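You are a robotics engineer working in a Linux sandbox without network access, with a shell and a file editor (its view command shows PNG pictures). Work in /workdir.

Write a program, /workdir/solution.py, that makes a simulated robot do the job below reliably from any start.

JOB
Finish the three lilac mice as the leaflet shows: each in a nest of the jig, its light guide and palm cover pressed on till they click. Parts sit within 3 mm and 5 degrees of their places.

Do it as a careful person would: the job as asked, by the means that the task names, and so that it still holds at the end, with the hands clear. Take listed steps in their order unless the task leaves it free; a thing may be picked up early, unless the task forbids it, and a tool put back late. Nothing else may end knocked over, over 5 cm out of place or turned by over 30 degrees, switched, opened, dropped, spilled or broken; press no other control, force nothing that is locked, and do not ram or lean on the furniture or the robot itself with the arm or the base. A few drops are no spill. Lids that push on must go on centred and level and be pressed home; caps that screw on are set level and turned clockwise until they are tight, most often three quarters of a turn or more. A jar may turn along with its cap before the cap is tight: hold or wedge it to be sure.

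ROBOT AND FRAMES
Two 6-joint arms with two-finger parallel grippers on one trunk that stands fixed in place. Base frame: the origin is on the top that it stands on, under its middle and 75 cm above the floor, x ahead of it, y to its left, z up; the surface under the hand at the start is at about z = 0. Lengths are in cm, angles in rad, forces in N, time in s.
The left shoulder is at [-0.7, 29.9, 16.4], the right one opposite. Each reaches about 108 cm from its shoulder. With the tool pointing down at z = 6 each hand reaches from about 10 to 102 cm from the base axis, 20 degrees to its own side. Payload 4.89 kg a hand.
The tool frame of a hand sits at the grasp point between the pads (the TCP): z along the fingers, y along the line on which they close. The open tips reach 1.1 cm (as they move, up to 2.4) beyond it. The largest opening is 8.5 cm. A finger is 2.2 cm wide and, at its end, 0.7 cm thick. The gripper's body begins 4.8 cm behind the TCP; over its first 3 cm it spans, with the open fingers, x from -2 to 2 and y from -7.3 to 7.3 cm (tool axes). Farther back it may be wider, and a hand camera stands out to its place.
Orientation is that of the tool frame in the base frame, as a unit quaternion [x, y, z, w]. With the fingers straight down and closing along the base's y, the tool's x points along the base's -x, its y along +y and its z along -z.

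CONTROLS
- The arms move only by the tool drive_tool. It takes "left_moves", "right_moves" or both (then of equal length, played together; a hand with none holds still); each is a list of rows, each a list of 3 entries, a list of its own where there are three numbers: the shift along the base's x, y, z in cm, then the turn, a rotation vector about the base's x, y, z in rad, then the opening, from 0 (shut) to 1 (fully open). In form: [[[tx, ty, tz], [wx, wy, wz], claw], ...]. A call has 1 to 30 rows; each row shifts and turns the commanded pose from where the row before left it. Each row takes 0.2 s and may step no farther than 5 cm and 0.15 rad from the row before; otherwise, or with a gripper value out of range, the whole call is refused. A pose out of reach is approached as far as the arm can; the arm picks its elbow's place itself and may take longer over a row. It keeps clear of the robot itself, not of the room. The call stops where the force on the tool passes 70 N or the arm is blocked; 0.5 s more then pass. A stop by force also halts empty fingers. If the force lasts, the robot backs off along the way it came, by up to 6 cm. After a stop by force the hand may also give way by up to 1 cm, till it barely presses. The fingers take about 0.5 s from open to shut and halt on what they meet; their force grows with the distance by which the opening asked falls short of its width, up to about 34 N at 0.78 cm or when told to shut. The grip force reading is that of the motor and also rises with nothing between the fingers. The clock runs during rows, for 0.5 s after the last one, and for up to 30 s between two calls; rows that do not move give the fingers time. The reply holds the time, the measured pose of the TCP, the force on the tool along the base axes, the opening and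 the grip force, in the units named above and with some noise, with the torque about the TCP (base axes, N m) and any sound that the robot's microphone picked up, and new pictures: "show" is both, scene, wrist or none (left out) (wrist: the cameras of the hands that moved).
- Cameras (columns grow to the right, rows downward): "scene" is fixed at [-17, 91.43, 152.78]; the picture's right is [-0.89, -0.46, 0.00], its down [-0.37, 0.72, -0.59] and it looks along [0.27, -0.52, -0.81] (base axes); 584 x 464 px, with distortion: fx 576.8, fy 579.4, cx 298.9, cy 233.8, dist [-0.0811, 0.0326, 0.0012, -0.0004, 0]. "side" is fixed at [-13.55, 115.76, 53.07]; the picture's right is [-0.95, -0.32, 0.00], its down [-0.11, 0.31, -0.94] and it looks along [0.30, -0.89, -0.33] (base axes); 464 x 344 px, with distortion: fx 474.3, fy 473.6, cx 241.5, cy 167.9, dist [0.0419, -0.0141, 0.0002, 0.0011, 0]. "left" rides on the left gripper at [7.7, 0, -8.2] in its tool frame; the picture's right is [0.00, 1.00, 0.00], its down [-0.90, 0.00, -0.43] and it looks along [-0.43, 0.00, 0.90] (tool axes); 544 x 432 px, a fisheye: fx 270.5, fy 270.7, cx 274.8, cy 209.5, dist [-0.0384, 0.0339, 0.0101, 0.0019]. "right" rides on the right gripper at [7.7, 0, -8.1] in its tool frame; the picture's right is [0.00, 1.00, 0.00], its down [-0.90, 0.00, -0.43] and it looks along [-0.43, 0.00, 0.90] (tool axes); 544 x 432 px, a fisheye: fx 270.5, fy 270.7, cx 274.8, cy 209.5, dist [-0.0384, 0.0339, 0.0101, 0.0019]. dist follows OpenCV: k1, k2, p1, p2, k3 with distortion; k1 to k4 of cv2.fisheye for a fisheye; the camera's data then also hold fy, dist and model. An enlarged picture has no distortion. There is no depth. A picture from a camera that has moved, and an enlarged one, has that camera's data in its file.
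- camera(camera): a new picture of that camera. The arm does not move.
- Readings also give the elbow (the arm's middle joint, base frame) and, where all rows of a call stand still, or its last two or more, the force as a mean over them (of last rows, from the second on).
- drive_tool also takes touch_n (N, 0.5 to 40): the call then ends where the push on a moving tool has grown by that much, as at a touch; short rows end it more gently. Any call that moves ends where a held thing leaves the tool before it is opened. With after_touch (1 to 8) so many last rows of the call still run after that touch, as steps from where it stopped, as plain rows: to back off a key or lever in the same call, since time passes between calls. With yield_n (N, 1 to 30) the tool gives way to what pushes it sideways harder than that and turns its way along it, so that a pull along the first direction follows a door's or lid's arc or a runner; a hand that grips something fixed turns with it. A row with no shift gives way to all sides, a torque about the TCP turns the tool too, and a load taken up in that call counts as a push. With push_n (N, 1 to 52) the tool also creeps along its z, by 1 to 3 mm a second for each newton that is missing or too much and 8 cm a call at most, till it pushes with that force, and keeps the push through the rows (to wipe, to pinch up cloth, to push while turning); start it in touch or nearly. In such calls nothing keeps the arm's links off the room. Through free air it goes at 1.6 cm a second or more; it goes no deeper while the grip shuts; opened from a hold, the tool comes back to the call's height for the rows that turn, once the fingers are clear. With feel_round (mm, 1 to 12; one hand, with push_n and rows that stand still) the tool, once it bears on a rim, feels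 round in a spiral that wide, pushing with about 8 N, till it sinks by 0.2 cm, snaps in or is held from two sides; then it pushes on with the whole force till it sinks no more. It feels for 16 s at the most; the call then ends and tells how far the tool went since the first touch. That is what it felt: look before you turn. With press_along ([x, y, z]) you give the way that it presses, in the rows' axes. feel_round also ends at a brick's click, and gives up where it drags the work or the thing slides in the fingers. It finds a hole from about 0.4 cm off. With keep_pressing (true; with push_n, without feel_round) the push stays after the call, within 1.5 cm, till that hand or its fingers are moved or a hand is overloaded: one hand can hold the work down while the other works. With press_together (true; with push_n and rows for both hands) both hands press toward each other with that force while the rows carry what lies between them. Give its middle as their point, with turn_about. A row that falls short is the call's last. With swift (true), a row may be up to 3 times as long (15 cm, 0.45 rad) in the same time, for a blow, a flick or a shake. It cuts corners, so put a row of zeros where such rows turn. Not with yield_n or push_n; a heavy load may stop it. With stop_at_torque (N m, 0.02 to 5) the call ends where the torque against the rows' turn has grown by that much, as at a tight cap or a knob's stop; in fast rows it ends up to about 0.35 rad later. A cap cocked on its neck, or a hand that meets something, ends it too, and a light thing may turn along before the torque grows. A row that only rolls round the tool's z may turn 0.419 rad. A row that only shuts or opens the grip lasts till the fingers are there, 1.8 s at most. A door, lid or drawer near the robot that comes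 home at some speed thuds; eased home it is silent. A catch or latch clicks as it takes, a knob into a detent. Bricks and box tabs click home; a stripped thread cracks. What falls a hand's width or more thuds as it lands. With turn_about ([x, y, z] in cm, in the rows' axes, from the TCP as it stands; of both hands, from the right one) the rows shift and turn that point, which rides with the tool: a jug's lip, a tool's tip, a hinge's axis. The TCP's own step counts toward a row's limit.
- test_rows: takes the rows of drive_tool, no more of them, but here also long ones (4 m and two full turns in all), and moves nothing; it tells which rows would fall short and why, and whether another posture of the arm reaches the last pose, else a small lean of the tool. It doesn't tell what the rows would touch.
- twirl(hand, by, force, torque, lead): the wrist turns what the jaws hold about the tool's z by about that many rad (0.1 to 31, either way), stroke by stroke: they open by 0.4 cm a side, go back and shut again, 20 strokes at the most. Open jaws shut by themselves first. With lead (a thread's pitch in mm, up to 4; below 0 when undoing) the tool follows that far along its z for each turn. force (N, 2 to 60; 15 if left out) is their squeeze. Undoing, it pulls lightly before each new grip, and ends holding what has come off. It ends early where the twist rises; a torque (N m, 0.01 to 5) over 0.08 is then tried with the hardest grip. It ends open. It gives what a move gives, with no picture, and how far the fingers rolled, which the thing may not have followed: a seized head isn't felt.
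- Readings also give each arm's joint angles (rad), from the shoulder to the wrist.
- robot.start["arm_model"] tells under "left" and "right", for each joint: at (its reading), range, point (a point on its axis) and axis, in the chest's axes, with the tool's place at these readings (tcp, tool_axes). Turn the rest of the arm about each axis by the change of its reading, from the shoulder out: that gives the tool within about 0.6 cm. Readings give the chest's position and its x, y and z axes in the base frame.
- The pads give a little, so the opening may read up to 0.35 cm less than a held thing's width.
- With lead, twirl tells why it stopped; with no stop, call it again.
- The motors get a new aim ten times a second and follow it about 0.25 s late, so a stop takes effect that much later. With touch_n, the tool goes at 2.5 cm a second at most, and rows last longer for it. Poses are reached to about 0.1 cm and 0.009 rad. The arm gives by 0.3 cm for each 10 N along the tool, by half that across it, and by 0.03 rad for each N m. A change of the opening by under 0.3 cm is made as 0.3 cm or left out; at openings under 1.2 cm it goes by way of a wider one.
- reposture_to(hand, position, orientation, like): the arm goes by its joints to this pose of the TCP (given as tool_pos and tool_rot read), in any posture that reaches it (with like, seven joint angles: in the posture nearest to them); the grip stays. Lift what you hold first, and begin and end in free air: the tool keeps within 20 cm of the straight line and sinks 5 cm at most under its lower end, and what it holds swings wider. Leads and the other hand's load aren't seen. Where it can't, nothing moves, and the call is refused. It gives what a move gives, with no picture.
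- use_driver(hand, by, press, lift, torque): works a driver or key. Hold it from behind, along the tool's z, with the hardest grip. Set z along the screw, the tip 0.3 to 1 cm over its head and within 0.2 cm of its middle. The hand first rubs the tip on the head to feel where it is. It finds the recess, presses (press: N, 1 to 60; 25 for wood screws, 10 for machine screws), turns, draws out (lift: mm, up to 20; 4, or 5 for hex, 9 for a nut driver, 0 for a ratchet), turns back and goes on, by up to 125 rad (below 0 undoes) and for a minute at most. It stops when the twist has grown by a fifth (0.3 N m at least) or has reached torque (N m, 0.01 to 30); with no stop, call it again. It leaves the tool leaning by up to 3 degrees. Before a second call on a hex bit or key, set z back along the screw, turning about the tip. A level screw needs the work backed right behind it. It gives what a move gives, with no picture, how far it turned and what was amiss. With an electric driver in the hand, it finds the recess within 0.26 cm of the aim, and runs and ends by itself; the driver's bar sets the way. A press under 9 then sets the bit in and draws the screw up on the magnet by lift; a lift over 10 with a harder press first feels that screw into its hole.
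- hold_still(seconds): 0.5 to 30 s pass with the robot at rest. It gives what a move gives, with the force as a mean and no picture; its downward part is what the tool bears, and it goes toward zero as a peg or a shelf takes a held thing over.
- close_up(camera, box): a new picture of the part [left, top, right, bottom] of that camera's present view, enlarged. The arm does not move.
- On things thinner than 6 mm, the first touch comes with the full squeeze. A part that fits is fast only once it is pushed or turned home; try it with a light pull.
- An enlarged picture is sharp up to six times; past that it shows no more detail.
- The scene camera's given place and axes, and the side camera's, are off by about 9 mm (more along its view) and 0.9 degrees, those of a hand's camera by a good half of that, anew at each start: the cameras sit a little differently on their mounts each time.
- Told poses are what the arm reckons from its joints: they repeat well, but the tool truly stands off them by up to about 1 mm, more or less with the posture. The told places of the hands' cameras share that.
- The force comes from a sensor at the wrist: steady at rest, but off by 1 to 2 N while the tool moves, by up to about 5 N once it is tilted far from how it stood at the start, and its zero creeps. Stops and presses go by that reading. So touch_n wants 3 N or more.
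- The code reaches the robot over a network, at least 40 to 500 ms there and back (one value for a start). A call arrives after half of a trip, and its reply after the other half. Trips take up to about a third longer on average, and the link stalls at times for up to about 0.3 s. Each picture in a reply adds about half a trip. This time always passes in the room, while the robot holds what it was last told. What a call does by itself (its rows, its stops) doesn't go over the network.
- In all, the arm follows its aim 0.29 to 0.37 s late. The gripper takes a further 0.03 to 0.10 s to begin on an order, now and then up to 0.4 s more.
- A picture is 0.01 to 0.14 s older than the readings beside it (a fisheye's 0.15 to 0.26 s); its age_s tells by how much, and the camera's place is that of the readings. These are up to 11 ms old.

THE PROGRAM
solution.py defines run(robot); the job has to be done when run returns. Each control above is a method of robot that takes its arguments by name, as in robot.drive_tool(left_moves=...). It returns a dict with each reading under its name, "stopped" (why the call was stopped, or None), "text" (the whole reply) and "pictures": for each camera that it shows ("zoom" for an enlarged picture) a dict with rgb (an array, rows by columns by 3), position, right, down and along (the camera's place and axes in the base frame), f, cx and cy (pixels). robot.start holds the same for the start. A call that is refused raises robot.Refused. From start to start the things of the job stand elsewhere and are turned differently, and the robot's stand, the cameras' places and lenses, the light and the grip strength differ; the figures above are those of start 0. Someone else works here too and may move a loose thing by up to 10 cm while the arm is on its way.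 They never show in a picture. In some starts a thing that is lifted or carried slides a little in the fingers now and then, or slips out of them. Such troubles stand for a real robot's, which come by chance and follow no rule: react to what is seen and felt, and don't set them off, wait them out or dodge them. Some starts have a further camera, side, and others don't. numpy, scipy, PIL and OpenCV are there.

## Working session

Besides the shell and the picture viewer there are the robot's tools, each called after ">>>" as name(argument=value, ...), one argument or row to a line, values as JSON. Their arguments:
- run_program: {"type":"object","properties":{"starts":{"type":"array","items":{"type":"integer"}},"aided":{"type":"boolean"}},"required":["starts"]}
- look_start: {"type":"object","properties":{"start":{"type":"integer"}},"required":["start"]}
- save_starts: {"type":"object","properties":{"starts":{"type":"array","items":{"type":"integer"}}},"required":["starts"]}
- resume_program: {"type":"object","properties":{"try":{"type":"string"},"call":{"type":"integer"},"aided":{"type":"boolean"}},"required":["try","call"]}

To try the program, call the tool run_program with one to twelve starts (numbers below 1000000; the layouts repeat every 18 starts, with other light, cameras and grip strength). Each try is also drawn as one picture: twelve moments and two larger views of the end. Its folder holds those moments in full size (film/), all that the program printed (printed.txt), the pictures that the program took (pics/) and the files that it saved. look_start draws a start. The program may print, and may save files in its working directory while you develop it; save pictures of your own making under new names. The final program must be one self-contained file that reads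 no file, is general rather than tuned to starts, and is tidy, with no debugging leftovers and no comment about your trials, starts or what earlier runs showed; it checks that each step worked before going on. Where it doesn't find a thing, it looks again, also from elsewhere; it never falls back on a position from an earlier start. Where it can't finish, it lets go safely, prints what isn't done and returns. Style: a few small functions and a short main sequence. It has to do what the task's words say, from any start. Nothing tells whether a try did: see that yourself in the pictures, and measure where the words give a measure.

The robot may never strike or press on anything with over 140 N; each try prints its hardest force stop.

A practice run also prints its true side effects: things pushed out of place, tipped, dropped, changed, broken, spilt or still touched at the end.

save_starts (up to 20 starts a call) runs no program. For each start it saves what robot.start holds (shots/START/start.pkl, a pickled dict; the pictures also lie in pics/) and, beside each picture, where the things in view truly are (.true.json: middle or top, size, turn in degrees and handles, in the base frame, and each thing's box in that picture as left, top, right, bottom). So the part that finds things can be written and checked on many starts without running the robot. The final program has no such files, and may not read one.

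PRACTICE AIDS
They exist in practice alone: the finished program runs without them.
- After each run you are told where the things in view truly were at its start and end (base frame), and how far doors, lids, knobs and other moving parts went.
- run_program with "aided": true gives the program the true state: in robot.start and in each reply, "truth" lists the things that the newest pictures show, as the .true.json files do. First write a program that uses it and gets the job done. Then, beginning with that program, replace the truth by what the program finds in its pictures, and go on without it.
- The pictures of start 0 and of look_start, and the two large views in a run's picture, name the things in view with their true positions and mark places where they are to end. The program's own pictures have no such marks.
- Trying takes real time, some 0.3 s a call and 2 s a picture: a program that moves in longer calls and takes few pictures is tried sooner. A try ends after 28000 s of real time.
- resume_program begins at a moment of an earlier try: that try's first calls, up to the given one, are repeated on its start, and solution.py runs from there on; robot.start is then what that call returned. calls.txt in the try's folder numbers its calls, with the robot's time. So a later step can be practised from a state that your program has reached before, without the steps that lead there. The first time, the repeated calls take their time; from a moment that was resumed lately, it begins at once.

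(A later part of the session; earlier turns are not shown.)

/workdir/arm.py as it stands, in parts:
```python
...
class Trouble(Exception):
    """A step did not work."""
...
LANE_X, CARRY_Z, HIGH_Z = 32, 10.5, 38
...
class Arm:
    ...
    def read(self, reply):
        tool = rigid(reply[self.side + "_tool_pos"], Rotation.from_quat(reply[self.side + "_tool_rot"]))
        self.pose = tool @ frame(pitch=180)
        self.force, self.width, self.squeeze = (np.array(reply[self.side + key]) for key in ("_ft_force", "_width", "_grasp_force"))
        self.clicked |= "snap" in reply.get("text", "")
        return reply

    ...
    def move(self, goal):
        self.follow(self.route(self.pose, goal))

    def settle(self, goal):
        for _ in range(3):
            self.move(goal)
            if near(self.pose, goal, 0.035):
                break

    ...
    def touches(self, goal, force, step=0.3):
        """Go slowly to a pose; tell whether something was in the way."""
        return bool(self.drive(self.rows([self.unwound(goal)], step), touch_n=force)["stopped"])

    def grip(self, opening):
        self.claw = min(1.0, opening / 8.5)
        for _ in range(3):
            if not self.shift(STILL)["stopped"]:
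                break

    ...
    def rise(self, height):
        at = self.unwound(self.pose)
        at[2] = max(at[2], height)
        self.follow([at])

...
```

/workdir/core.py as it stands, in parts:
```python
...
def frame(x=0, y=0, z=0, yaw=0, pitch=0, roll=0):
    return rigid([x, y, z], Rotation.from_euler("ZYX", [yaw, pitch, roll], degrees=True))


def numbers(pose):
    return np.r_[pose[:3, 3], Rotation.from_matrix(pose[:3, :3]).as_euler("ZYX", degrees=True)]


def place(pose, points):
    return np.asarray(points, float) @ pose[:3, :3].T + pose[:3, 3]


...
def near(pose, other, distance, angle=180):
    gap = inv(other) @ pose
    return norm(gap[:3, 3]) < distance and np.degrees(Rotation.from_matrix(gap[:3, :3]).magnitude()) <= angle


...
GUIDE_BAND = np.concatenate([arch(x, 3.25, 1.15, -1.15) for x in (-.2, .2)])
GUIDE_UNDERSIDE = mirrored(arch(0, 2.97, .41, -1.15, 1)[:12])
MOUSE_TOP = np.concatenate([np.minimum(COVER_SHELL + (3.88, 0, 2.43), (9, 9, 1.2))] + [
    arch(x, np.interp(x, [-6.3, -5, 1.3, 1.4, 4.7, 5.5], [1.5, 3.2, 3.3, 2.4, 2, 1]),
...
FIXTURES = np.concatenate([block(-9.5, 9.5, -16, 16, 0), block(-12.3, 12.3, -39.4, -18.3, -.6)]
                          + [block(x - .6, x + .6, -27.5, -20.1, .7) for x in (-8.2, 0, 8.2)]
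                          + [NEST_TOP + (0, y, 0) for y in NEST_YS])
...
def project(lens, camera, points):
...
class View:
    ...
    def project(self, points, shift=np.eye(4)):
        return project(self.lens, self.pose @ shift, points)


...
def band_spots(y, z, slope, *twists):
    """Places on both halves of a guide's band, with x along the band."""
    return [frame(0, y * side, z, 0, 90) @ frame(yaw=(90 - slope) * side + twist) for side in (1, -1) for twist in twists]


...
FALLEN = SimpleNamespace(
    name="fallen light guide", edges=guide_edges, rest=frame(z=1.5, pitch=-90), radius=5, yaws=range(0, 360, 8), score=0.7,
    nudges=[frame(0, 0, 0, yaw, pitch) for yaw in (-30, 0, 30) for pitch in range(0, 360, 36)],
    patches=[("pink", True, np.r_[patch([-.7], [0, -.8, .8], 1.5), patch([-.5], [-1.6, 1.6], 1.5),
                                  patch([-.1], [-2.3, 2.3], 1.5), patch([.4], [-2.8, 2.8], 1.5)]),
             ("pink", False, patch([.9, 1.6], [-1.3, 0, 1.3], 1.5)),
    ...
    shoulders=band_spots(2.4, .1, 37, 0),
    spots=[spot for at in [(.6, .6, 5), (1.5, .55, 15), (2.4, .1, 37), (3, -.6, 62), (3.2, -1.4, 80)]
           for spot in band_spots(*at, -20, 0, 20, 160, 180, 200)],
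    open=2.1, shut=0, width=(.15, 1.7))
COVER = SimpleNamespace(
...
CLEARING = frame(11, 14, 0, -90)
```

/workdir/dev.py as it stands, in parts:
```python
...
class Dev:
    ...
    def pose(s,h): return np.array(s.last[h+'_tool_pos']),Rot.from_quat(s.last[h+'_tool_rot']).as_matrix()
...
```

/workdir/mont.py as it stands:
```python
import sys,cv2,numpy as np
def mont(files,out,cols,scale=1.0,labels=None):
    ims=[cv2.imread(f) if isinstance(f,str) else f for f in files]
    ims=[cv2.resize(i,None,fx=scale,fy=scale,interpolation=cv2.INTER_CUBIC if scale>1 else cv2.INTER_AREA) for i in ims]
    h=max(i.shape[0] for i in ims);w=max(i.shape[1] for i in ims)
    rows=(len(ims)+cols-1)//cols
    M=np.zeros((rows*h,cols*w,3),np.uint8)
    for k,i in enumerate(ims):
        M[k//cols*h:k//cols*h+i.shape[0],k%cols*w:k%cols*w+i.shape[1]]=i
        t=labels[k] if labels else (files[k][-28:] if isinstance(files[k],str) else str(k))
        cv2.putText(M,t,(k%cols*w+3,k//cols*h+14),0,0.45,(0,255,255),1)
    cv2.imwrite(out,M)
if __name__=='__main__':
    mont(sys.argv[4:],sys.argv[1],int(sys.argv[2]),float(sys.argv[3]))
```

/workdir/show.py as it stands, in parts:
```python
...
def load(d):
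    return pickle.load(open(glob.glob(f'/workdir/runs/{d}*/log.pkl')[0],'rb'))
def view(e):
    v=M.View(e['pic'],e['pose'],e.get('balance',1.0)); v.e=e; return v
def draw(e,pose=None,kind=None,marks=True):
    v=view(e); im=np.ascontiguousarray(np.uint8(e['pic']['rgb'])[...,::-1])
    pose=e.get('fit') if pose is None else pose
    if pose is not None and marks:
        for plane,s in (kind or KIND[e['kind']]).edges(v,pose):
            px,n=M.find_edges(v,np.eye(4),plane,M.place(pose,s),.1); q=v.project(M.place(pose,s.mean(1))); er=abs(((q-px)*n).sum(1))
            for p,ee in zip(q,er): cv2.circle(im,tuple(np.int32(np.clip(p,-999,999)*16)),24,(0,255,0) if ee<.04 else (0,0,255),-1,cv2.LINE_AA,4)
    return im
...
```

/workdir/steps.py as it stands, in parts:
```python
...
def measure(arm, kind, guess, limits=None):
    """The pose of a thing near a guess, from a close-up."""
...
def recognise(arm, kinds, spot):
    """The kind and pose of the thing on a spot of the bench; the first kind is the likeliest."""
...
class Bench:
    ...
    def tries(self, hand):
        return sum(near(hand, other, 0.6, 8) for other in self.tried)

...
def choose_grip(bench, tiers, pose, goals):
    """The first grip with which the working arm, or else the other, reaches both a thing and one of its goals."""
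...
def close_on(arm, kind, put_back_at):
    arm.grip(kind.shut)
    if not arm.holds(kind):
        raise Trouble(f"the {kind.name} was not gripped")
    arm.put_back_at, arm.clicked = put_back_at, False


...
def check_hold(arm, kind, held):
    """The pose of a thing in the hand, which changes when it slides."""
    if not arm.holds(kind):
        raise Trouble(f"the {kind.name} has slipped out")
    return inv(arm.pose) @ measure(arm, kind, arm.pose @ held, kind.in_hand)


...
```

```bash
cd /workdir && cat steps.py
```

```text
# ---------------------------------------------------------------- finding things

SURVEY_YS = range(-36, 63, 14)
PLATE_COLOUR = np.array([133, 140, 146])


def measure(arm, kind, guess, limits=None):
    """The pose of a thing near a guess, from a close-up."""
    slack, least_match = limits or kind.lying
    best = best_fit(arm.look(guess[:3, 3], kind.radius), kind.edges, guess, slack)
    if best.match < least_match:
        raise Trouble(f"the {kind.name} is not where it was expected")
    return best.pose


def recognise(arm, kinds, spot):
    """The kind and pose of the thing on a spot of the bench; the first kind is the likeliest."""
    view, results = arm.look((spot @ kinds[0].rest)[:3, 3], kinds[0].radius), []
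    for kind in kinds:
        slack, least_match = kind.lying
        fits = [fit([view], kind.edges, spot @ kind.rest @ nudge, slack) for nudge in (frame(), *kind.nudges)]
        best = best_fit(view, kind.edges, max(fits, key=lambda result: result.match).pose, slack)
        if best.match >= least_match:
            results.append((best.match + 0.06 * (kind is kinds[0]), kind, best.pose))
    if not results:
        raise Trouble(f"that is no {kinds[0].name}")
    return max(results, key=lambda result: result[0])[1:]


def seated(arm, kind, seat):
    pose = measure(arm, kind, seat)
    if not near(pose, seat, *kind.play):
        raise Trouble(f"the {kind.name} lies askew")
    return pose


def locate(arm, kinds, centre, taken=()):
    """The kind and pose of the thing nearest to a point and not at a taken place, looking from one place after another."""
    arm.grip(8.5)
    for y in sorted(SURVEY_YS, key=lambda y: abs(y - centre[1])):
        outlook = frame(LANE_X, y, HIGH_Z, 0, 12)
        if not arm.reaches(outlook):
            continue
        arm.move(outlook)
        view = arm.look(np.array([min(centre[0] + 8, LANE_X), y, 0]), 22) if GUIDE in kinds else arm.look()
        spots = [spot for kind in kinds if kind.yaws for spot in search(view, kind, centre, 60)
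                 if not any(norm((spot - pose)[:2, 3]) < 2.5 for pose in taken)]
        for spot in sorted(spots, key=lambda spot: norm(spot[:2, 3] - centre))[:4]:
            with suppress(Trouble):
                return recognise(arm, kinds, spot)
    raise Trouble(f"no {kinds[0].name} was found")


def calibrate(arm, jig):
    """Fit the camera's mount and colours, and the jig's pose as this arm reckons it, to pictures of the empty jig."""
    views, state, jig = [], (), frame(*jig[:2, 3], 0, numbers(jig)[3]) @ JIG.rest
    for y, height, yaw, pitch in [(0, 16, 0, 25), (0, 16, 0, -10), (-10, 5, 0, 0), (10, 5, 0, 0), (0, 5, 90, 0), (0, 5, -90, 0)]:
        mark = jig @ frame(-2.8, y)
        outlook = mark @ frame(0, 0, 0, yaw, pitch) @ frame(z=height)
        if arm.reaches(outlook):
            arm.move(outlook)
            views.append(arm.look(mark[:3, 3], 13 if height > 10 else 3))
            result = fit(views, jig_edges, jig, [1, 1, .15, 3, .2, .2] + [.6] * 6, state, reach=1.2)
            state = result.state
    if len(views) < 4 or result.match < 0.3:
        raise Trouble("the jig's marks could not be measured")
    arm.jig, arm.mount = result.pose, arm.mount @ result.shift
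    plate = place(arm.jig, patch(range(-6, 7, 2), range(-12, 13, 2), 0))[None]
    colour = np.nanmedian(np.hstack([sample(view.rgb, view.project(plate, result.shift)) for view in views[:2]]), axis=(0, 1))
    arm.balance = arm.balance * PLATE_COLOUR / colour


class Bench:
    """The two arms, of which one works while the other is parked."""

    def __init__(self, robot):
        self.arm, self.spare = Arm(robot, "right"), Arm(robot, "left")
        self.vacated, self.mice, self.tried = {}, {}, []

    def swap(self):
        self.arm.park()
        self.arm, self.spare = self.spare, self.arm
        self.arm.unpark()

    def set_up(self):
        self.arm.rise(HIGH_Z)
        self.spare.park()
        _, jig = locate(self.arm, [JIG], np.array([LANE_X, 6]))
        calibrate(self.arm, jig)
        self.swap()
        calibrate(self.arm, self.spare.jig)

    def clear_up(self):
        if not self.spare.parked:
            let_go(self.spare)
            self.spare.park()
        let_go(self.arm)

    def tries(self, hand):
        return sum(near(hand, other, 0.6, 8) for other in self.tried)

    def nest(self, y):
        return self.arm.jig @ frame(y=y) @ MOUSE.seat

    def seat(self, kind, y):
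        return self.nest(y) if kind is MOUSE else self.nest(y) @ kind.seat

    def check_mouse(self, y):
        self.mice[y] = inv(self.arm.jig) @ seated(self.arm, MOUSE, self.nest(y))

    def mouse(self, y):
        """The pose of the mouse in a nest; as it was last seen, if a part hides it now."""
        with suppress(Trouble):
            self.check_mouse(y)
        return self.arm.jig @ self.mice[y]


# ---------------------------------------------------------------- picking up and setting down

def choose_grip(bench, tiers, pose, goals):
    """The first grip with which the working arm, or else the other, reaches both a thing and one of its goals."""
    for tier in tiers:
        for swap in (False, True):
            if swap:
                bench.swap()
            for grip in tier:
                for goal in sorted(goals, key=lambda goal: (goal @ grip)[0, 2]):
                    if bench.arm.reaches(pose @ grip @ frame(z=7), pose @ grip, goal @ grip):
                        return grip, goal
    raise OutOfReach("no grip is within reach")


def ranked(bench, tiers, pose):
    """The grips that come from above: first those not yet tried, and those with the camera away from the leaflet."""
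    def drawbacks(grip):
        return bench.tries(pose @ grip), place(pose @ grip, [-8, 0, 0])[0] > pose[0, 3] + 3

    return [sorted((grip for grip in tier if (pose @ grip)[2, 2] > 0.7), key=drawbacks) for tier in tiers]


def feel_height(arm, guide, grip):
    """Correct a guide's height by touching its top, of which the fingers may take only 4 mm."""
    contact = guide @ grip @ frame(z=.43)
    arm.grip(0)
    arm.move(contact @ frame(z=1))
    if not arm.touches(contact @ frame(z=-.6), 3, 0.1):
        raise Trouble("the light guide is not where it was expected")
    guide = guide @ frame(z=(inv(contact) @ arm.pose)[2, 3])
    arm.move(arm.pose @ frame(z=1))
    arm.grip(GUIDE.open)
    return guide


def close_on(arm, kind, put_back_at):
    arm.grip(kind.shut)
    if not arm.holds(kind):
        raise Trouble(f"the {kind.name} was not gripped")
    arm.put_back_at, arm.clicked = put_back_at, False


def pick_up(bench, kind, pose, grip):
    """Look at a thing from close by, grip it and lift it; returns its pose in the hand."""
    arm = bench.arm
    bench.tried.append(pose @ grip)
    arm.grip(kind.open)
    arm.move(pose @ grip @ frame(z=7))
    pose = measure(arm, kind, pose)
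    if kind is GUIDE:
        pose = feel_height(arm, pose, grip)
    else:
        arm.move(pose @ grip @ frame(z=4))
    blocked = arm.touches(pose @ grip, 6)
    if not near(arm.pose @ inv(grip), measure(arm, kind, pose), 0.7):
        raise Trouble(f"the {kind.name} is not between the fingers")
    if not blocked:
        arm.settle(pose @ grip)
    close_on(arm, kind, arm.pose)
    arm.rise(CARRY_Z)
    return inv(grip)


def check_hold(arm, kind, held):
    """The pose of a thing in the hand, which changes when it slides."""
    if not arm.holds(kind):
        raise Trouble(f"the {kind.name} has slipped out")
    return inv(arm.pose) @ measure(arm, kind, arm.pose @ held, kind.in_hand)


def hover(arm, kind, held, goal):
    """Bring a held thing to just over its goal; returns its pose in the hand."""
    arm.move(frame(z=5.5) @ goal @ inv(held))
    for height in kind.hovers:
        arm.touches(frame(z=height) @ goal @ inv(held), 8, 0.5)
        held = check_hold(arm, kind, held)
    return held


def release(arm, opening):
    arm.grip(opening)
    arm.put_back_at = None
    arm.move(arm.pose @ frame(z=5))


def set_down(arm, kind, held, goal):
    arm.settle(frame(z=1.2) @ goal @ inv(held))
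    arm.touches(frame(z=-.3) @ goal @ inv(held), 5)
    release(arm, min(kind.open, 7.8))


def let_go(arm):
    """Put back what the hand still holds, and draw it clear."""
    holding = arm.squeeze > 1.5 and arm.width > 0.15
    if holding and arm.put_back_at is not None:
        with suppress(Trouble):
            arm.rise(CARRY_Z)
            arm.move(frame(z=5) @ arm.put_back_at)
            arm.touches(arm.put_back_at, 4)
    with suppress(Trouble):
        release(arm, arm.width + 1.0 * holding)
    arm.rise(CARRY_Z)


def shift(bench, kind, tiers, pose, spots):
    """Move a thing to one of some spots; returns that spot."""
    grip, spot = choose_grip(bench, tiers, pose, spots)
    held = pick_up(bench, kind, pose, grip)
    set_down(bench.arm, kind, hover(bench.arm, kind, held, spot), spot)
    return spot


def fetch(bench, kind, pose, goal):
    """Pick a thing up. One that lies too awkwardly to go straight to its goal is first shifted to a vacated place."""
    spot = bench.vacated.setdefault(kind.name, pose)
    try:
        grip, _ = choose_grip(bench, ranked(bench, kind.grips, pose), pose, [goal])
    except OutOfReach:
        pose = shift(bench, kind, ranked(bench, kind.steep, pose), pose, [spot, turned(spot, 180)])
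        grip, _ = choose_grip(bench, ranked(bench, kind.grips, pose), pose, [goal])
    return pick_up(bench, kind, pose, grip)


# ---------------------------------------------------------------- rescuing what has slipped out

def turn_over(bench, pose):
    """Take an upturned cover from its front, in the clearing, and tip it back onto its rim; returns its new pose."""
    spot = CLEARING @ UPTURNED.rest
    if not near(pose, spot, 2, 20):
        pose = shift(bench, UPTURNED, ranked(bench, UPTURNED.grips, pose), pose, [spot])
    shift(bench, UPTURNED, [[UPTURNED.front]], pose, [CLEARING @ frame(0, 0, 2.8, yaw, 41) for yaw in (180, 90)])
    return locate(bench.arm, [COVER], CLEARING[:2, 3])[1]


def pinch_at(arm, guide, spot):
    """A vertical hand that pinches a fallen guide at a spot, and by how much its fingers can overlap it there."""
    x, y, z, yaw = numbers(guide @ spot)[:4]
    along, across, height = place(inv(frame(x, y, 0, yaw)) @ arm.jig, FIXTURES).T
    gap = np.maximum(np.abs(along) - 1.15, np.abs(across) - FALLEN.open / 2 - .75).clip(0)
    floor = np.max(height - 2.2 * gap, initial=0)
    return frame(x, y, max(floor, z - .4) + 2.3, yaw), z + .2 - floor


def choose_pinch(bench, guide):
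    """The spot of a fallen guide that has the most room round it; a shoulder if that will do."""
    def merit(spot):
        hand, overlap = pinch_at(bench.arm, guide, spot)
        at_leaflet = place(inv(bench.arm.jig) @ hand, [(-10, 0, 0), (0, 7, 0), (0, -7, 0)])[:, 0].max() > 14
        return min(overlap, .6) + .25 * any(spot is other for other in FALLEN.shoulders) - .2 * bench.tries(hand) - at_leaflet

    spots = sorted(FALLEN.shoulders + FALLEN.spots, key=merit, reverse=True)[:6]
    hands = [pinch_at(bench.arm, guide, spot)[0] for spot in spots]
    hand, _ = choose_grip(bench, [hands], frame(), [frame()])
    return next(spot for spot, other in zip(spots, hands) if other is hand)


def pinch_up(bench, guide):
    """Lift a fallen guide by its edges; returns its pose in the hand."""
    for height in (10, 5):
        guide = guide if guide[2, 0] > 0 else guide @ frame(yaw=180)
        spot = choose_pinch(bench, guide)
        arm = bench.arm
        arm.grip(FALLEN.open)
        arm.move(frame(z=height) @ pinch_at(arm, guide, spot)[0])
        guide = measure(arm, FALLEN, guide) if height < 10 else recognise(arm, [FALLEN], guide @ inv(FALLEN.rest))[1]
    hand, _ = pinch_at(arm, guide, spot)
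    bench.tried.append(hand)
    arm.settle(frame(z=1.5) @ hand)
    arm.touches(frame(z=-.3) @ hand, 5, 0.15)
    if arm.pose[2, 3] > hand[2, 3] + .3:
        raise Trouble("the fingers find no room beside the light guide")
    held = inv(arm.pose) @ guide
    close_on(arm, FALLEN, CLEARING @ frame(z=2.2))
    if arm.touches(frame(z=2) @ arm.pose, 10):
        arm.put_back_at = None
        raise Trouble("the light guide is caught")
    arm.rise(CARRY_Z)
    if not any(spot is other for other in FALLEN.shoulders) or held[2, 0] < 0.95:
        raise Trouble("the light guide has to be laid flat first")
    return check_hold(arm, FALLEN, held)


def hand_over(bench, held):
    """Pass a guide that is held by its shoulder to the other hand, which takes it by its faces."""
    giver, taker = bench.arm, bench.spare
    giver.move(frame(30, 0, 17, 90 * giver.sign, -45) @ inv(held))
    guide = giver.pose @ check_hold(giver, FALLEN, held)
    grip = max(GUIDE.grips[0], key=lambda grip: (guide @ grip)[0, 0])
    taker.unpark()
    taker.move(guide @ grip @ frame(z=7))
    taker.settle(feel_height(taker, guide, grip) @ grip)
    close_on(taker, GUIDE, giver.put_back_at)
    release(giver, FALLEN.open)
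    bench.swap()
    return inv(grip)


# ---------------------------------------------------------------- putting together

def lay_guide(bench, y, held):
    """Bring the guide up against the wall of its groove, and lower it along that till a finger rests on the wall."""
    arm = bench.arm
    for _ in range(5):
        mouse = bench.mouse(y)
        goal, forward = mouse @ frame(z=.8) @ GUIDE.seat @ inv(held), -mouse[:3, 0]
        arm.settle(frame(*-.25 * forward) @ goal)
        free = arm.force
        for _ in range(10):
            arm.shift(0.08 * forward)
            if (free - arm.force) @ forward > 1.3 and (goal - arm.pose)[:3, 3] @ forward < .08:
                break
        rests = arm.touches(frame(z=-1) @ arm.pose, 5)
        if not arm.holds(GUIDE):
            break
        if rests and arm.pose[2, 3] < mouse[2, 3] + 6.4:
            return release(arm, 1.0)
    raise Trouble("the light guide does not go into its groove")


def lay_cover(bench, y, held):
    """Lower the cover just behind the guide."""
    arm, goal = bench.arm, bench.mouse(y) @ frame(.07) @ COVER.seat @ inv(held)
    arm.settle(frame(z=1.2) @ goal)
    arm.touches(frame(z=.1) @ goal, 4, 0.15)
    arm.settle(frame(z=arm.pose[2, 3] - goal[2, 3]) @ goal)
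    release(arm, 7.5)


def press_home(arm, kind, mouse):
    """Press on a part with shut fingers, harder and harder, till it clicks."""
    yaw = 0 if kind is COVER else 90 * np.sign(numbers(inv(mouse) @ arm.pose)[3])
    contact = mouse @ frame(*kind.button, yaw) @ frame(z=2.4)
    arm.grip(0)
    arm.move(frame(z=3) @ contact)
    arm.settle(frame(z=.6) @ contact)
    free = arm.force[2]
    for _ in range(14):
        if arm.clicked or arm.force[2] - free > 48:
            break
        arm.shift([0, 0, -.25])
    arm.shift([0, 0, 4])
    if not arm.clicked:
        raise Trouble(f"the {kind.name} did not click")


def lay(bench, kind, held, y):
    """Put a held mouse into a nest, or a held part onto the mouse in that nest."""
    held = hover(bench.arm, kind, held, bench.seat(kind, y))
    if kind is MOUSE:
        set_down(bench.arm, kind, held, bench.nest(y))
    else:
        (lay_guide if kind is GUIDE else lay_cover)(bench, y, held)


def secure(bench, kind, y):
    if kind is MOUSE:
        return bench.check_mouse(y)
    mouse = bench.mouse(y)
    seated(bench.arm, kind, mouse @ kind.seat)
    press_home(bench.arm, kind, mouse)
    bench.mouse(y)


def find(bench, kind, y, mishap):
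    """The next thing of a kind. After a mishap, look for it at its seat and then round the place of the mishap."""
    arm, seat = bench.arm, bench.seat(kind, y)
    if mishap is None:
        return locate(arm, [kind], arm.jig[:2, 3] + kind.supply, [bench.seat(kind, other) for other in NEST_YS])
    if norm(mishap - seat[:2, 3]) < 8:
        with suppress(Trouble):
            arm.grip(8.5)
            arm.move(seat @ kind.grips[0][0] @ frame(z=7))
            return kind, measure(arm, kind, seat)
    return locate(arm, [kind] + kind.dropped, mishap, [bench.seat(kind, other) for other in NEST_YS if other < y])


def install(bench, kind, y):
    mishap = None
    for _ in range(12):
        try:
            found, pose = find(bench, kind, y, mishap)
            if found is UPTURNED:
                pose = turn_over(bench, pose)
            if found is FALLEN:
                lay(bench, kind, hand_over(bench, pinch_up(bench, pose)), y)
            elif not (kind is GUIDE and near(pose, bench.seat(kind, y), 1) and near(pose, bench.mouse(y) @ kind.seat, *kind.play)):
                lay(bench, kind, fetch(bench, kind, pose, bench.seat(kind, y)), y)
            return secure(bench, kind, y)
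        except Trouble as trouble:
            print(f"Trying again: {trouble}.")
            bench.clear_up()
            mishap = bench.arm.pose[:2, 3]
    raise Trouble(f"the {kind.name} could not be fitted")


def run(robot):
    bench, to_do = Bench(robot), [(kind, y) for kind in (MOUSE, GUIDE, COVER) for y in NEST_YS]
    try:
        bench.set_up()
        while to_do:
            install(bench, *to_do[0])
            to_do.pop(0)
    except (Trouble, robot.Refused) as trouble:
        print(f"Stopped: {trouble}. Not done:", ", ".join(f"{kind.name} {NEST_YS.index(y) + 1}" for kind, y in to_do))
    with suppress(Trouble, robot.Refused):
        bench.clear_up()
        bench.arm.rise(HIGH_Z)
```

```bash
cd /workdir && cat t9.py && cat lg.sh && cat sh2.py && cat show.py | head -40 && cat spy.py && ls
```

```text
from show import *
from main import *
import main as M
np.set_printoptions(suppress=True,precision=2,linewidth=200)
JG={'201':(32,-5),'202':(37,0),'203':(32,0),'206':(32,25),'207':(37,-10)}
ims=[];lab=[]
for r,I in [('201',[46,51,128,78]),('202',[60]),('203',[52]),('206',[48,54]),('207',[53,67,90,94,98,124])]:
    L=load('032_start'+r)
    for i in I:
        e=L[i]; g=e['fit']; g=g if g[2,0]>0 else g@frame(yaw=180)
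        arm=SimpleNamespace(jig=frame(*JG[r],1.03)); b=SimpleNamespace(arm=arm,tries=lambda h:0)
        M.choose_grip=lambda b,t,p,go:(t[0][0],None)
        spot=choose_pinch(b,g); h,ov=pinch_at(arm,g,spot); im=draw(e,marks=False); v=view(e)
        for sg in (1,-1):
            P=place(h,[(x,sg*y,-2.3) for x,y in [(-1.1,1.05),(1.1,1.05),(1.1,1.75),(-1.1,1.75)]])
            cv2.polylines(im,[np.int32(v.project(P))],True,(0,255,0),2)
        ims.append(im); lab.append(f"{r} {i} ov {ov:.2f} z {h[2,3]-2.3:.2f} {'SH' if any(spot is o for o in FALLEN.shoulders) else ''}")
mont(ims,'v/a.png',5,.5,lab)
for r in ['200','202','206']:
    L=load('032_start'+r)
    for i,e in enumerate(L):
        if e.get('tag')=='recognise' and e['kind']=='light guide':
            v=view(e); out=[]
            for k in (GUIDE,FALLEN):
                fits=[fit([v],k.edges,e['guess']@k.rest@n,k.lying[0]) for n in (frame(),*k.nudges)]
                out.append(best_fit(v,k.edges,max(fits,key=lambda r:r.match).pose,k.lying[0]))
            print(r,i,'%.2f %.2f'%(out[0].match,out[1].match),numbers(out[1].pose))
#!/bin/bash
# lg.sh RUN from to
awk -v a=$2 -v b=$3 '$1>=a && $1<=b' runs/$1*/spy.txt | grep -v "test every" | sed 's/  */ /g; s/\[ /[/g; s/ \]/]/g; s/stopped in row/STOP/; s/the force on the tool changed by as much.*/touch/; s/(right hand)://; s/(left hand)://' | sed "s,stops so far: [0-9]*\, the hardest at [0-9]* N,," | cut -c1-${4:-150}
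"""python3 sh2.py cols scale run:idx,idx ..."""
from show import *
ims,lab=[],[]
for a in sys.argv[3:]:
    r,I=a.split(':'); L=load(r.replace('s','_start')+'/../'+'' if False else r.replace('s','_start')) if False else pickle.load(open(f"/workdir/runs/{r.replace('s','_start')}/log.pkl",'rb'))
    for i in map(int,I.split(',')): ims.append(draw(L[i])); lab.append(f"{r[3:]} {i} {L[i].get('tag','')} {L[i].get('match',0):.2f}")
mont(ims,'v/a.png',int(sys.argv[1]),float(sys.argv[2]),lab)
"""python3 show.py RUNGLOB cols scale idx..."""
import sys,glob,pickle,numpy as np,cv2
import main as M
from mont import mont
KIND={k.name:k for k in (M.JIG,M.MOUSE,M.GUIDE,M.COVER,M.FALLEN)}
def load(d):
    return pickle.load(open(glob.glob(f'/workdir/runs/{d}*/log.pkl')[0],'rb'))
def view(e):
    v=M.View(e['pic'],e['pose'],e.get('balance',1.0)); v.e=e; return v
def draw(e,pose=None,kind=None,marks=True):
    v=view(e); im=np.ascontiguousarray(np.uint8(e['pic']['rgb'])[...,::-1])
    pose=e.get('fit') if pose is None else pose
    if pose is not None and marks:
        for plane,s in (kind or KIND[e['kind']]).edges(v,pose):
            px,n=M.find_edges(v,np.eye(4),plane,M.place(pose,s),.1); q=v.project(M.place(pose,s.mean(1))); er=abs(((q-px)*n).sum(1))
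            for p,ee in zip(q,er): cv2.circle(im,tuple(np.int32(np.clip(p,-999,999)*16)),24,(0,255,0) if ee<.04 else (0,0,255),-1,cv2.LINE_AA,4)
    return im
if __name__=='__main__':
    L=load(sys.argv[1]); I=[int(i) for i in sys.argv[4:]]
    mont([draw(L[i]) for i in I],'v/a.png',int(sys.argv[2]),float(sys.argv[3]),[f"{i} {L[i].get('tag','')} {L[i].get('match',0):.2f}" for i in I])
import pickle,time,numpy as np
class Spy:
    """records pictures and short notes of every call"""
    def __init__(s,r): s._r=r; s.start=r.start; s.Refused=r.Refused; s.pics=[]; s.n=0; s.truth=r.start.get('truth'); s.f=open('spy.txt','w'); s.tag=''; s.last=r.start
    def note(s,*a): print(s.n,*a,file=s.f,flush=True)
    def __getattr__(s,name):
        def call(**k):
            s.n+=1; r=getattr(s._r,name)(**k)
            if name=='test_rows': s.note('  test',r['text'][:150].replace('\n',' ')); return r
            if 'left_tool_pos' in r: s.last=r
            if r.get('truth'): s.truth=r['truth']
            for c,p in (r.get('pictures') or {}).items(): s.pics.append(dict(n=s.n,h=k.get('camera',c),pic=p,truth=r.get('truth'),tag=s.tag,reply={a:b for a,b in s.last.items() if a not in('pictures','text','truth','arm_model')}))
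            if name=='drive_tool':
                h='left' if 'left_moves' in k else 'right'
                extra=' '.join(l for l in r['text'].split('\n') if not l.startswith(('left_','right_','chest','time','left joints','right joints','truth')))
                s.note('  ',h[0],len(k[h+'_moves']),{a:b for a,b in k.items() if 'moves' not in a} or '','t',r['time'],'p',r[h+'_tool_pos'],'F',r[h+'_ft_force'],'w',r[h+'_width'],'g',r[h+'_grasp_force'],extra[:160])
            return r
        return call
    def dump(s): pickle.dump(s.pics,open('log.pkl','wb'))
__pycache__
arm.py
cal0.py
calt.py
cfit.py
core.py
core_v1.py
dev.py
devrun.py
exp1.py
exp2.py
gfit.py
hold.py
inject.py
keep
laid.py
lays.py
lg.sh
main.py
mfit.py
mice.pkl
mont.py
off.py
ortho.py
pics
runs
sh2.py
shots
show.py
solution.py
spy.py
start0
steps.py
steps_v1.py
t.py
t2.py
t3.py
t4.py
t5.py
t6.py
t7.py
t8.py
t9.py
tray.pkl
v
vis.py
```

View /workdir/v/a.png

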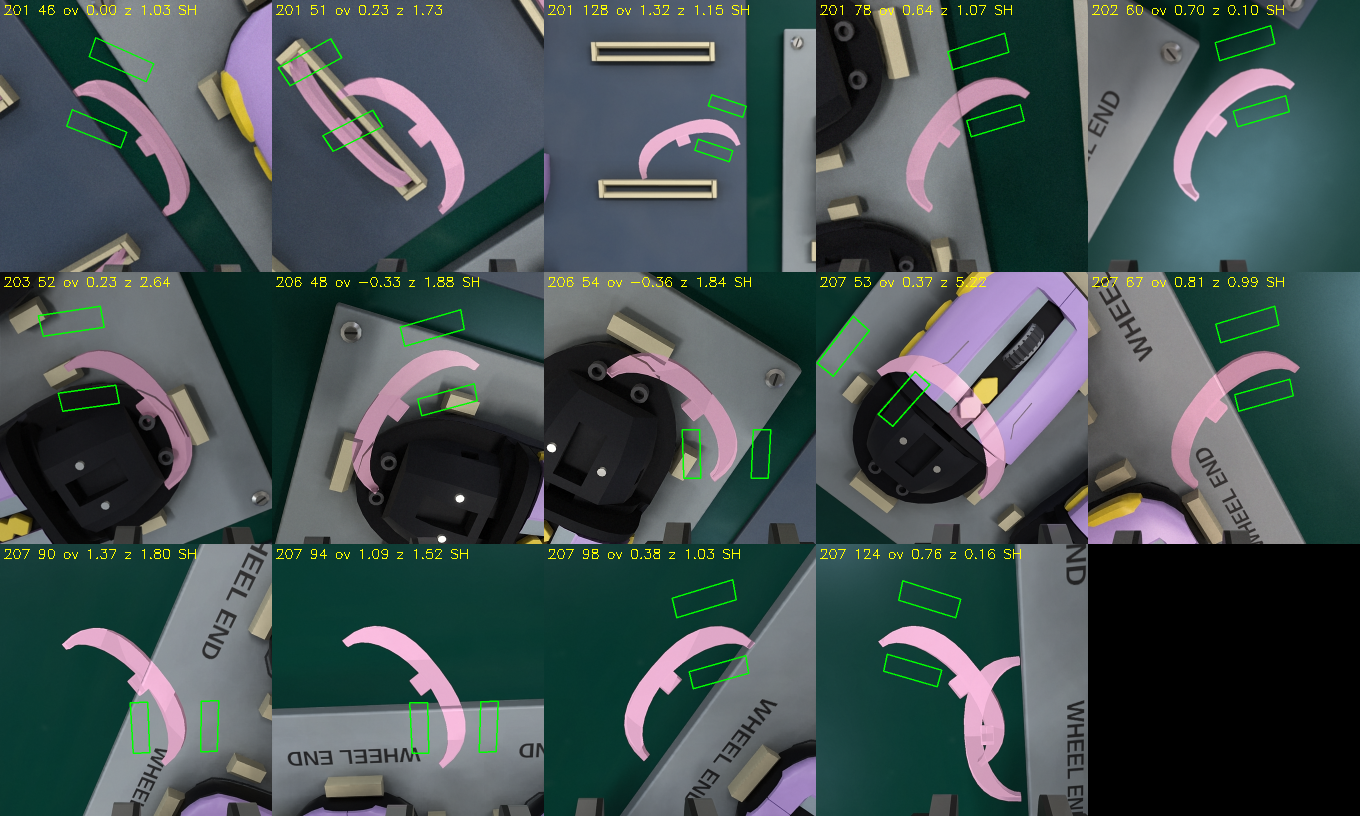

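```bash
cd /workdir && cp core.py keep/core_033.py && cp steps.py keep/steps_033.py && python3 - <<'EOF'
import re
c=open('core.py').read()
c=c.replace('''MOUSE_TOP = np''','''GUIDE_BODY = np.concatenate([GUIDE_BAND, GUIDE_UNDERSIDE.mean(1), [(0, -.3, -.05), (0, .3, -.05)]])
MOUSE_TOP = np''')
c=c.replace('''    spots=[spot for at in [(.6, .6, 5), (1.5, .55, 15), (2.4, .1, 37), (3, -.6, 62), (3.2, -1.4, 80)]
           for spot in band_spots(*at, -20, 0, 20, 160, 180, 200)],
    open=2.1, shut=0, width=(.15, 1.7))''','''    spots=[spot for at in [(0, .7, 0), (.9, .65, 8), (1.7, .5, 18), (2.4, .1, 37), (2.9, -.5, 58), (3.2, -1.1, 70), (3.4, -1.7, 70)]
           for spot in band_spots(*at, -20, 0, 20, 160, 180, 200)],
    open=2.1, shut=0, width=(.15, 1.7))''')
open('core.py','w').write(c)
s=open('steps.py').read()
a=s.index('def pinch_at'); b=s.index('def hand_over')
s=s[:a]+'''def plan_pinch(arm, guide, spot):
    """How a vertical hand pinches a fallen guide at a spot, and by how much its fingers can overlap the guide there."""
    x, y, _, yaw = numbers(guide @ spot)[:4]
    along, across, height = place(inv(frame(x, y, 0, yaw)) @ guide, GUIDE_BODY).T
    between = (np.abs(along) < 1.3) & (np.abs(across) < 1.5)
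    low, high, level = across[between].min(), across[between].max(), height[between].mean()
    foot, opening = frame(x, y, 0, yaw) @ frame(y=(low + high) / 2), max(1.3, high - low + .6)
    along, across, height = place(inv(foot) @ arm.jig, FIXTURES).T
    floor = np.max((height - 2.2 * (np.abs(across) - opening / 2 - .7).clip(0))[np.abs(along) < 1.3], initial=0)
    return SimpleNamespace(spot=spot, hand=foot @ frame(z=max(floor, level - .4) + 2.3), opening=opening, overlap=level + .2 - floor)


def choose_pinch(bench, guide):
    """The spot of a fallen guide that has the most room round it; a shoulder if that will do."""
    def merit(pinch):
        at_leaflet = place(inv(bench.arm.jig) @ pinch.hand, [(-10, 0, 0), (0, 7, 0), (0, -7, 0)])[:, 0].max() > 14
        at_shoulder = pinch.overlap > .3 and any(pinch.spot is spot for spot in FALLEN.shoulders)
        return min(pinch.overlap, .5) + .25 * at_shoulder - .1 * pinch.opening - .2 * bench.tries(pinch.hand, 1, 180) - at_leaflet

    pinches = sorted((plan_pinch(bench.arm, guide, spot) for spot in FALLEN.shoulders + FALLEN.spots), key=merit, reverse=True)
    hand, _ = choose_grip(bench, [[pinch.hand for pinch in pinches[:6]]], frame(), [frame()])
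    return next(pinch for pinch in pinches if pinch.hand is hand)


def pinch_up(bench, guide):
    """Lift a fallen guide by its edges; returns its pose in the hand."""
    for height in (10, 5):
        guide = guide if guide[2, 0] > 0 else guide @ frame(yaw=180)
        pinch, arm = choose_pinch(bench, guide), bench.arm
        arm.grip(FALLEN.open)
        arm.move(frame(z=height) @ pinch.hand)
        guide = measure(arm, FALLEN, guide) if height < 10 else recognise(arm, [FALLEN], guide @ inv(FALLEN.rest))[1]
    pinch = plan_pinch(arm, guide, pinch.spot)
    bench.tried.append(pinch.hand)
    arm.grip(pinch.opening)
    arm.settle(frame(z=1.5) @ pinch.hand)
    arm.touches(frame(z=-.3) @ pinch.hand, 5, 0.15)
    if arm.pose[2, 3] > pinch.hand[2, 3] + .3:
        raise Trouble("the fingers find no room beside the light guide")
    held = inv(arm.pose) @ guide
    close_on(arm, FALLEN, CLEARING @ frame(z=2.2))
    if arm.touches(frame(z=2) @ arm.pose, 10):
        arm.put_back_at = None
        raise Trouble("the light guide is caught")
    arm.rise(CARRY_Z)
    if not any(pinch.spot is spot for spot in FALLEN.shoulders) or held[2, 0] < 0.95:
        raise Trouble("the light guide has to be laid flat first")
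    return check_hold(arm, FALLEN, held)


'''+s[b:]
s=s.replace('''    def tries(self, hand):
        return sum(near(hand, other, 0.6, 8) for other in self.tried)''','''    def tries(self, hand, distance, angle):
        return sum(near(hand, other, distance, angle) for other in self.tried)''')
s=s.replace("bench.tries(pose @ grip), place","bench.tries(pose @ grip, 0.6, 8), place")
open('steps.py','w').write(s)
EOF
cat core.py arm.py steps.py > main.py
cat > t9.py <<'EOF'
from show import *
from main import *
import main as M
np.set_printoptions(suppress=True,precision=2,linewidth=200)
JG={'201':(32,-5),'202':(37,0),'203':(32,0),'206':(32,25),'207':(37,-10)}
ims=[];lab=[]
for r,I in [('201',[46,51,128,78]),('202',[60]),('203',[52]),('206',[48,54]),('207',[53,67,90,94,98,124])]:
    L=load('032_start'+r)
    for i in I:
        e=L[i]; g=e['fit']; g=g if g[2,0]>0 else g@frame(yaw=180)
        arm=SimpleNamespace(jig=frame(*JG[r],1.03)); b=SimpleNamespace(arm=arm,tries=lambda *h:0)
        M.choose_grip=lambda b,t,p,go:(t[0][0],None)
        p=choose_pinch(b,g); h=p.hand; im=draw(e,marks=False); v=view(e); o=p.opening/2
        for sg in (1,-1):
            P=place(h,[(x,sg*y,-2.3) for x,y in [(-1.1,o),(1.1,o),(1.1,o+.7),(-1.1,o+.7)]])
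            cv2.polylines(im,[np.int32(v.project(P))],True,(0,255,0),2)
        for q in v.project(place(g,GUIDE_BODY)): cv2.circle(im,tuple(np.int32(q)),1,(255,0,0),-1)
        F=place(arm.jig,FIXTURES); F=F[(F[:,2]>1.5)&(F[:,2]<1.9)]
        for q in v.project(F): cv2.circle(im,tuple(np.int32(np.clip(q,-999,999))),1,(0,0,255),-1)
        ims.append(im); lab.append(f"{r} {i} ov {p.overlap:.2f} z {h[2,3]-2.3:.2f} o {p.opening:.1f} {'SH' if any(p.spot is o for o in FALLEN.shoulders) else ''}")
mont(ims,'v/a.png',5,.55,lab)
EOF
python3 t9.py
```

```text
(no output)
```

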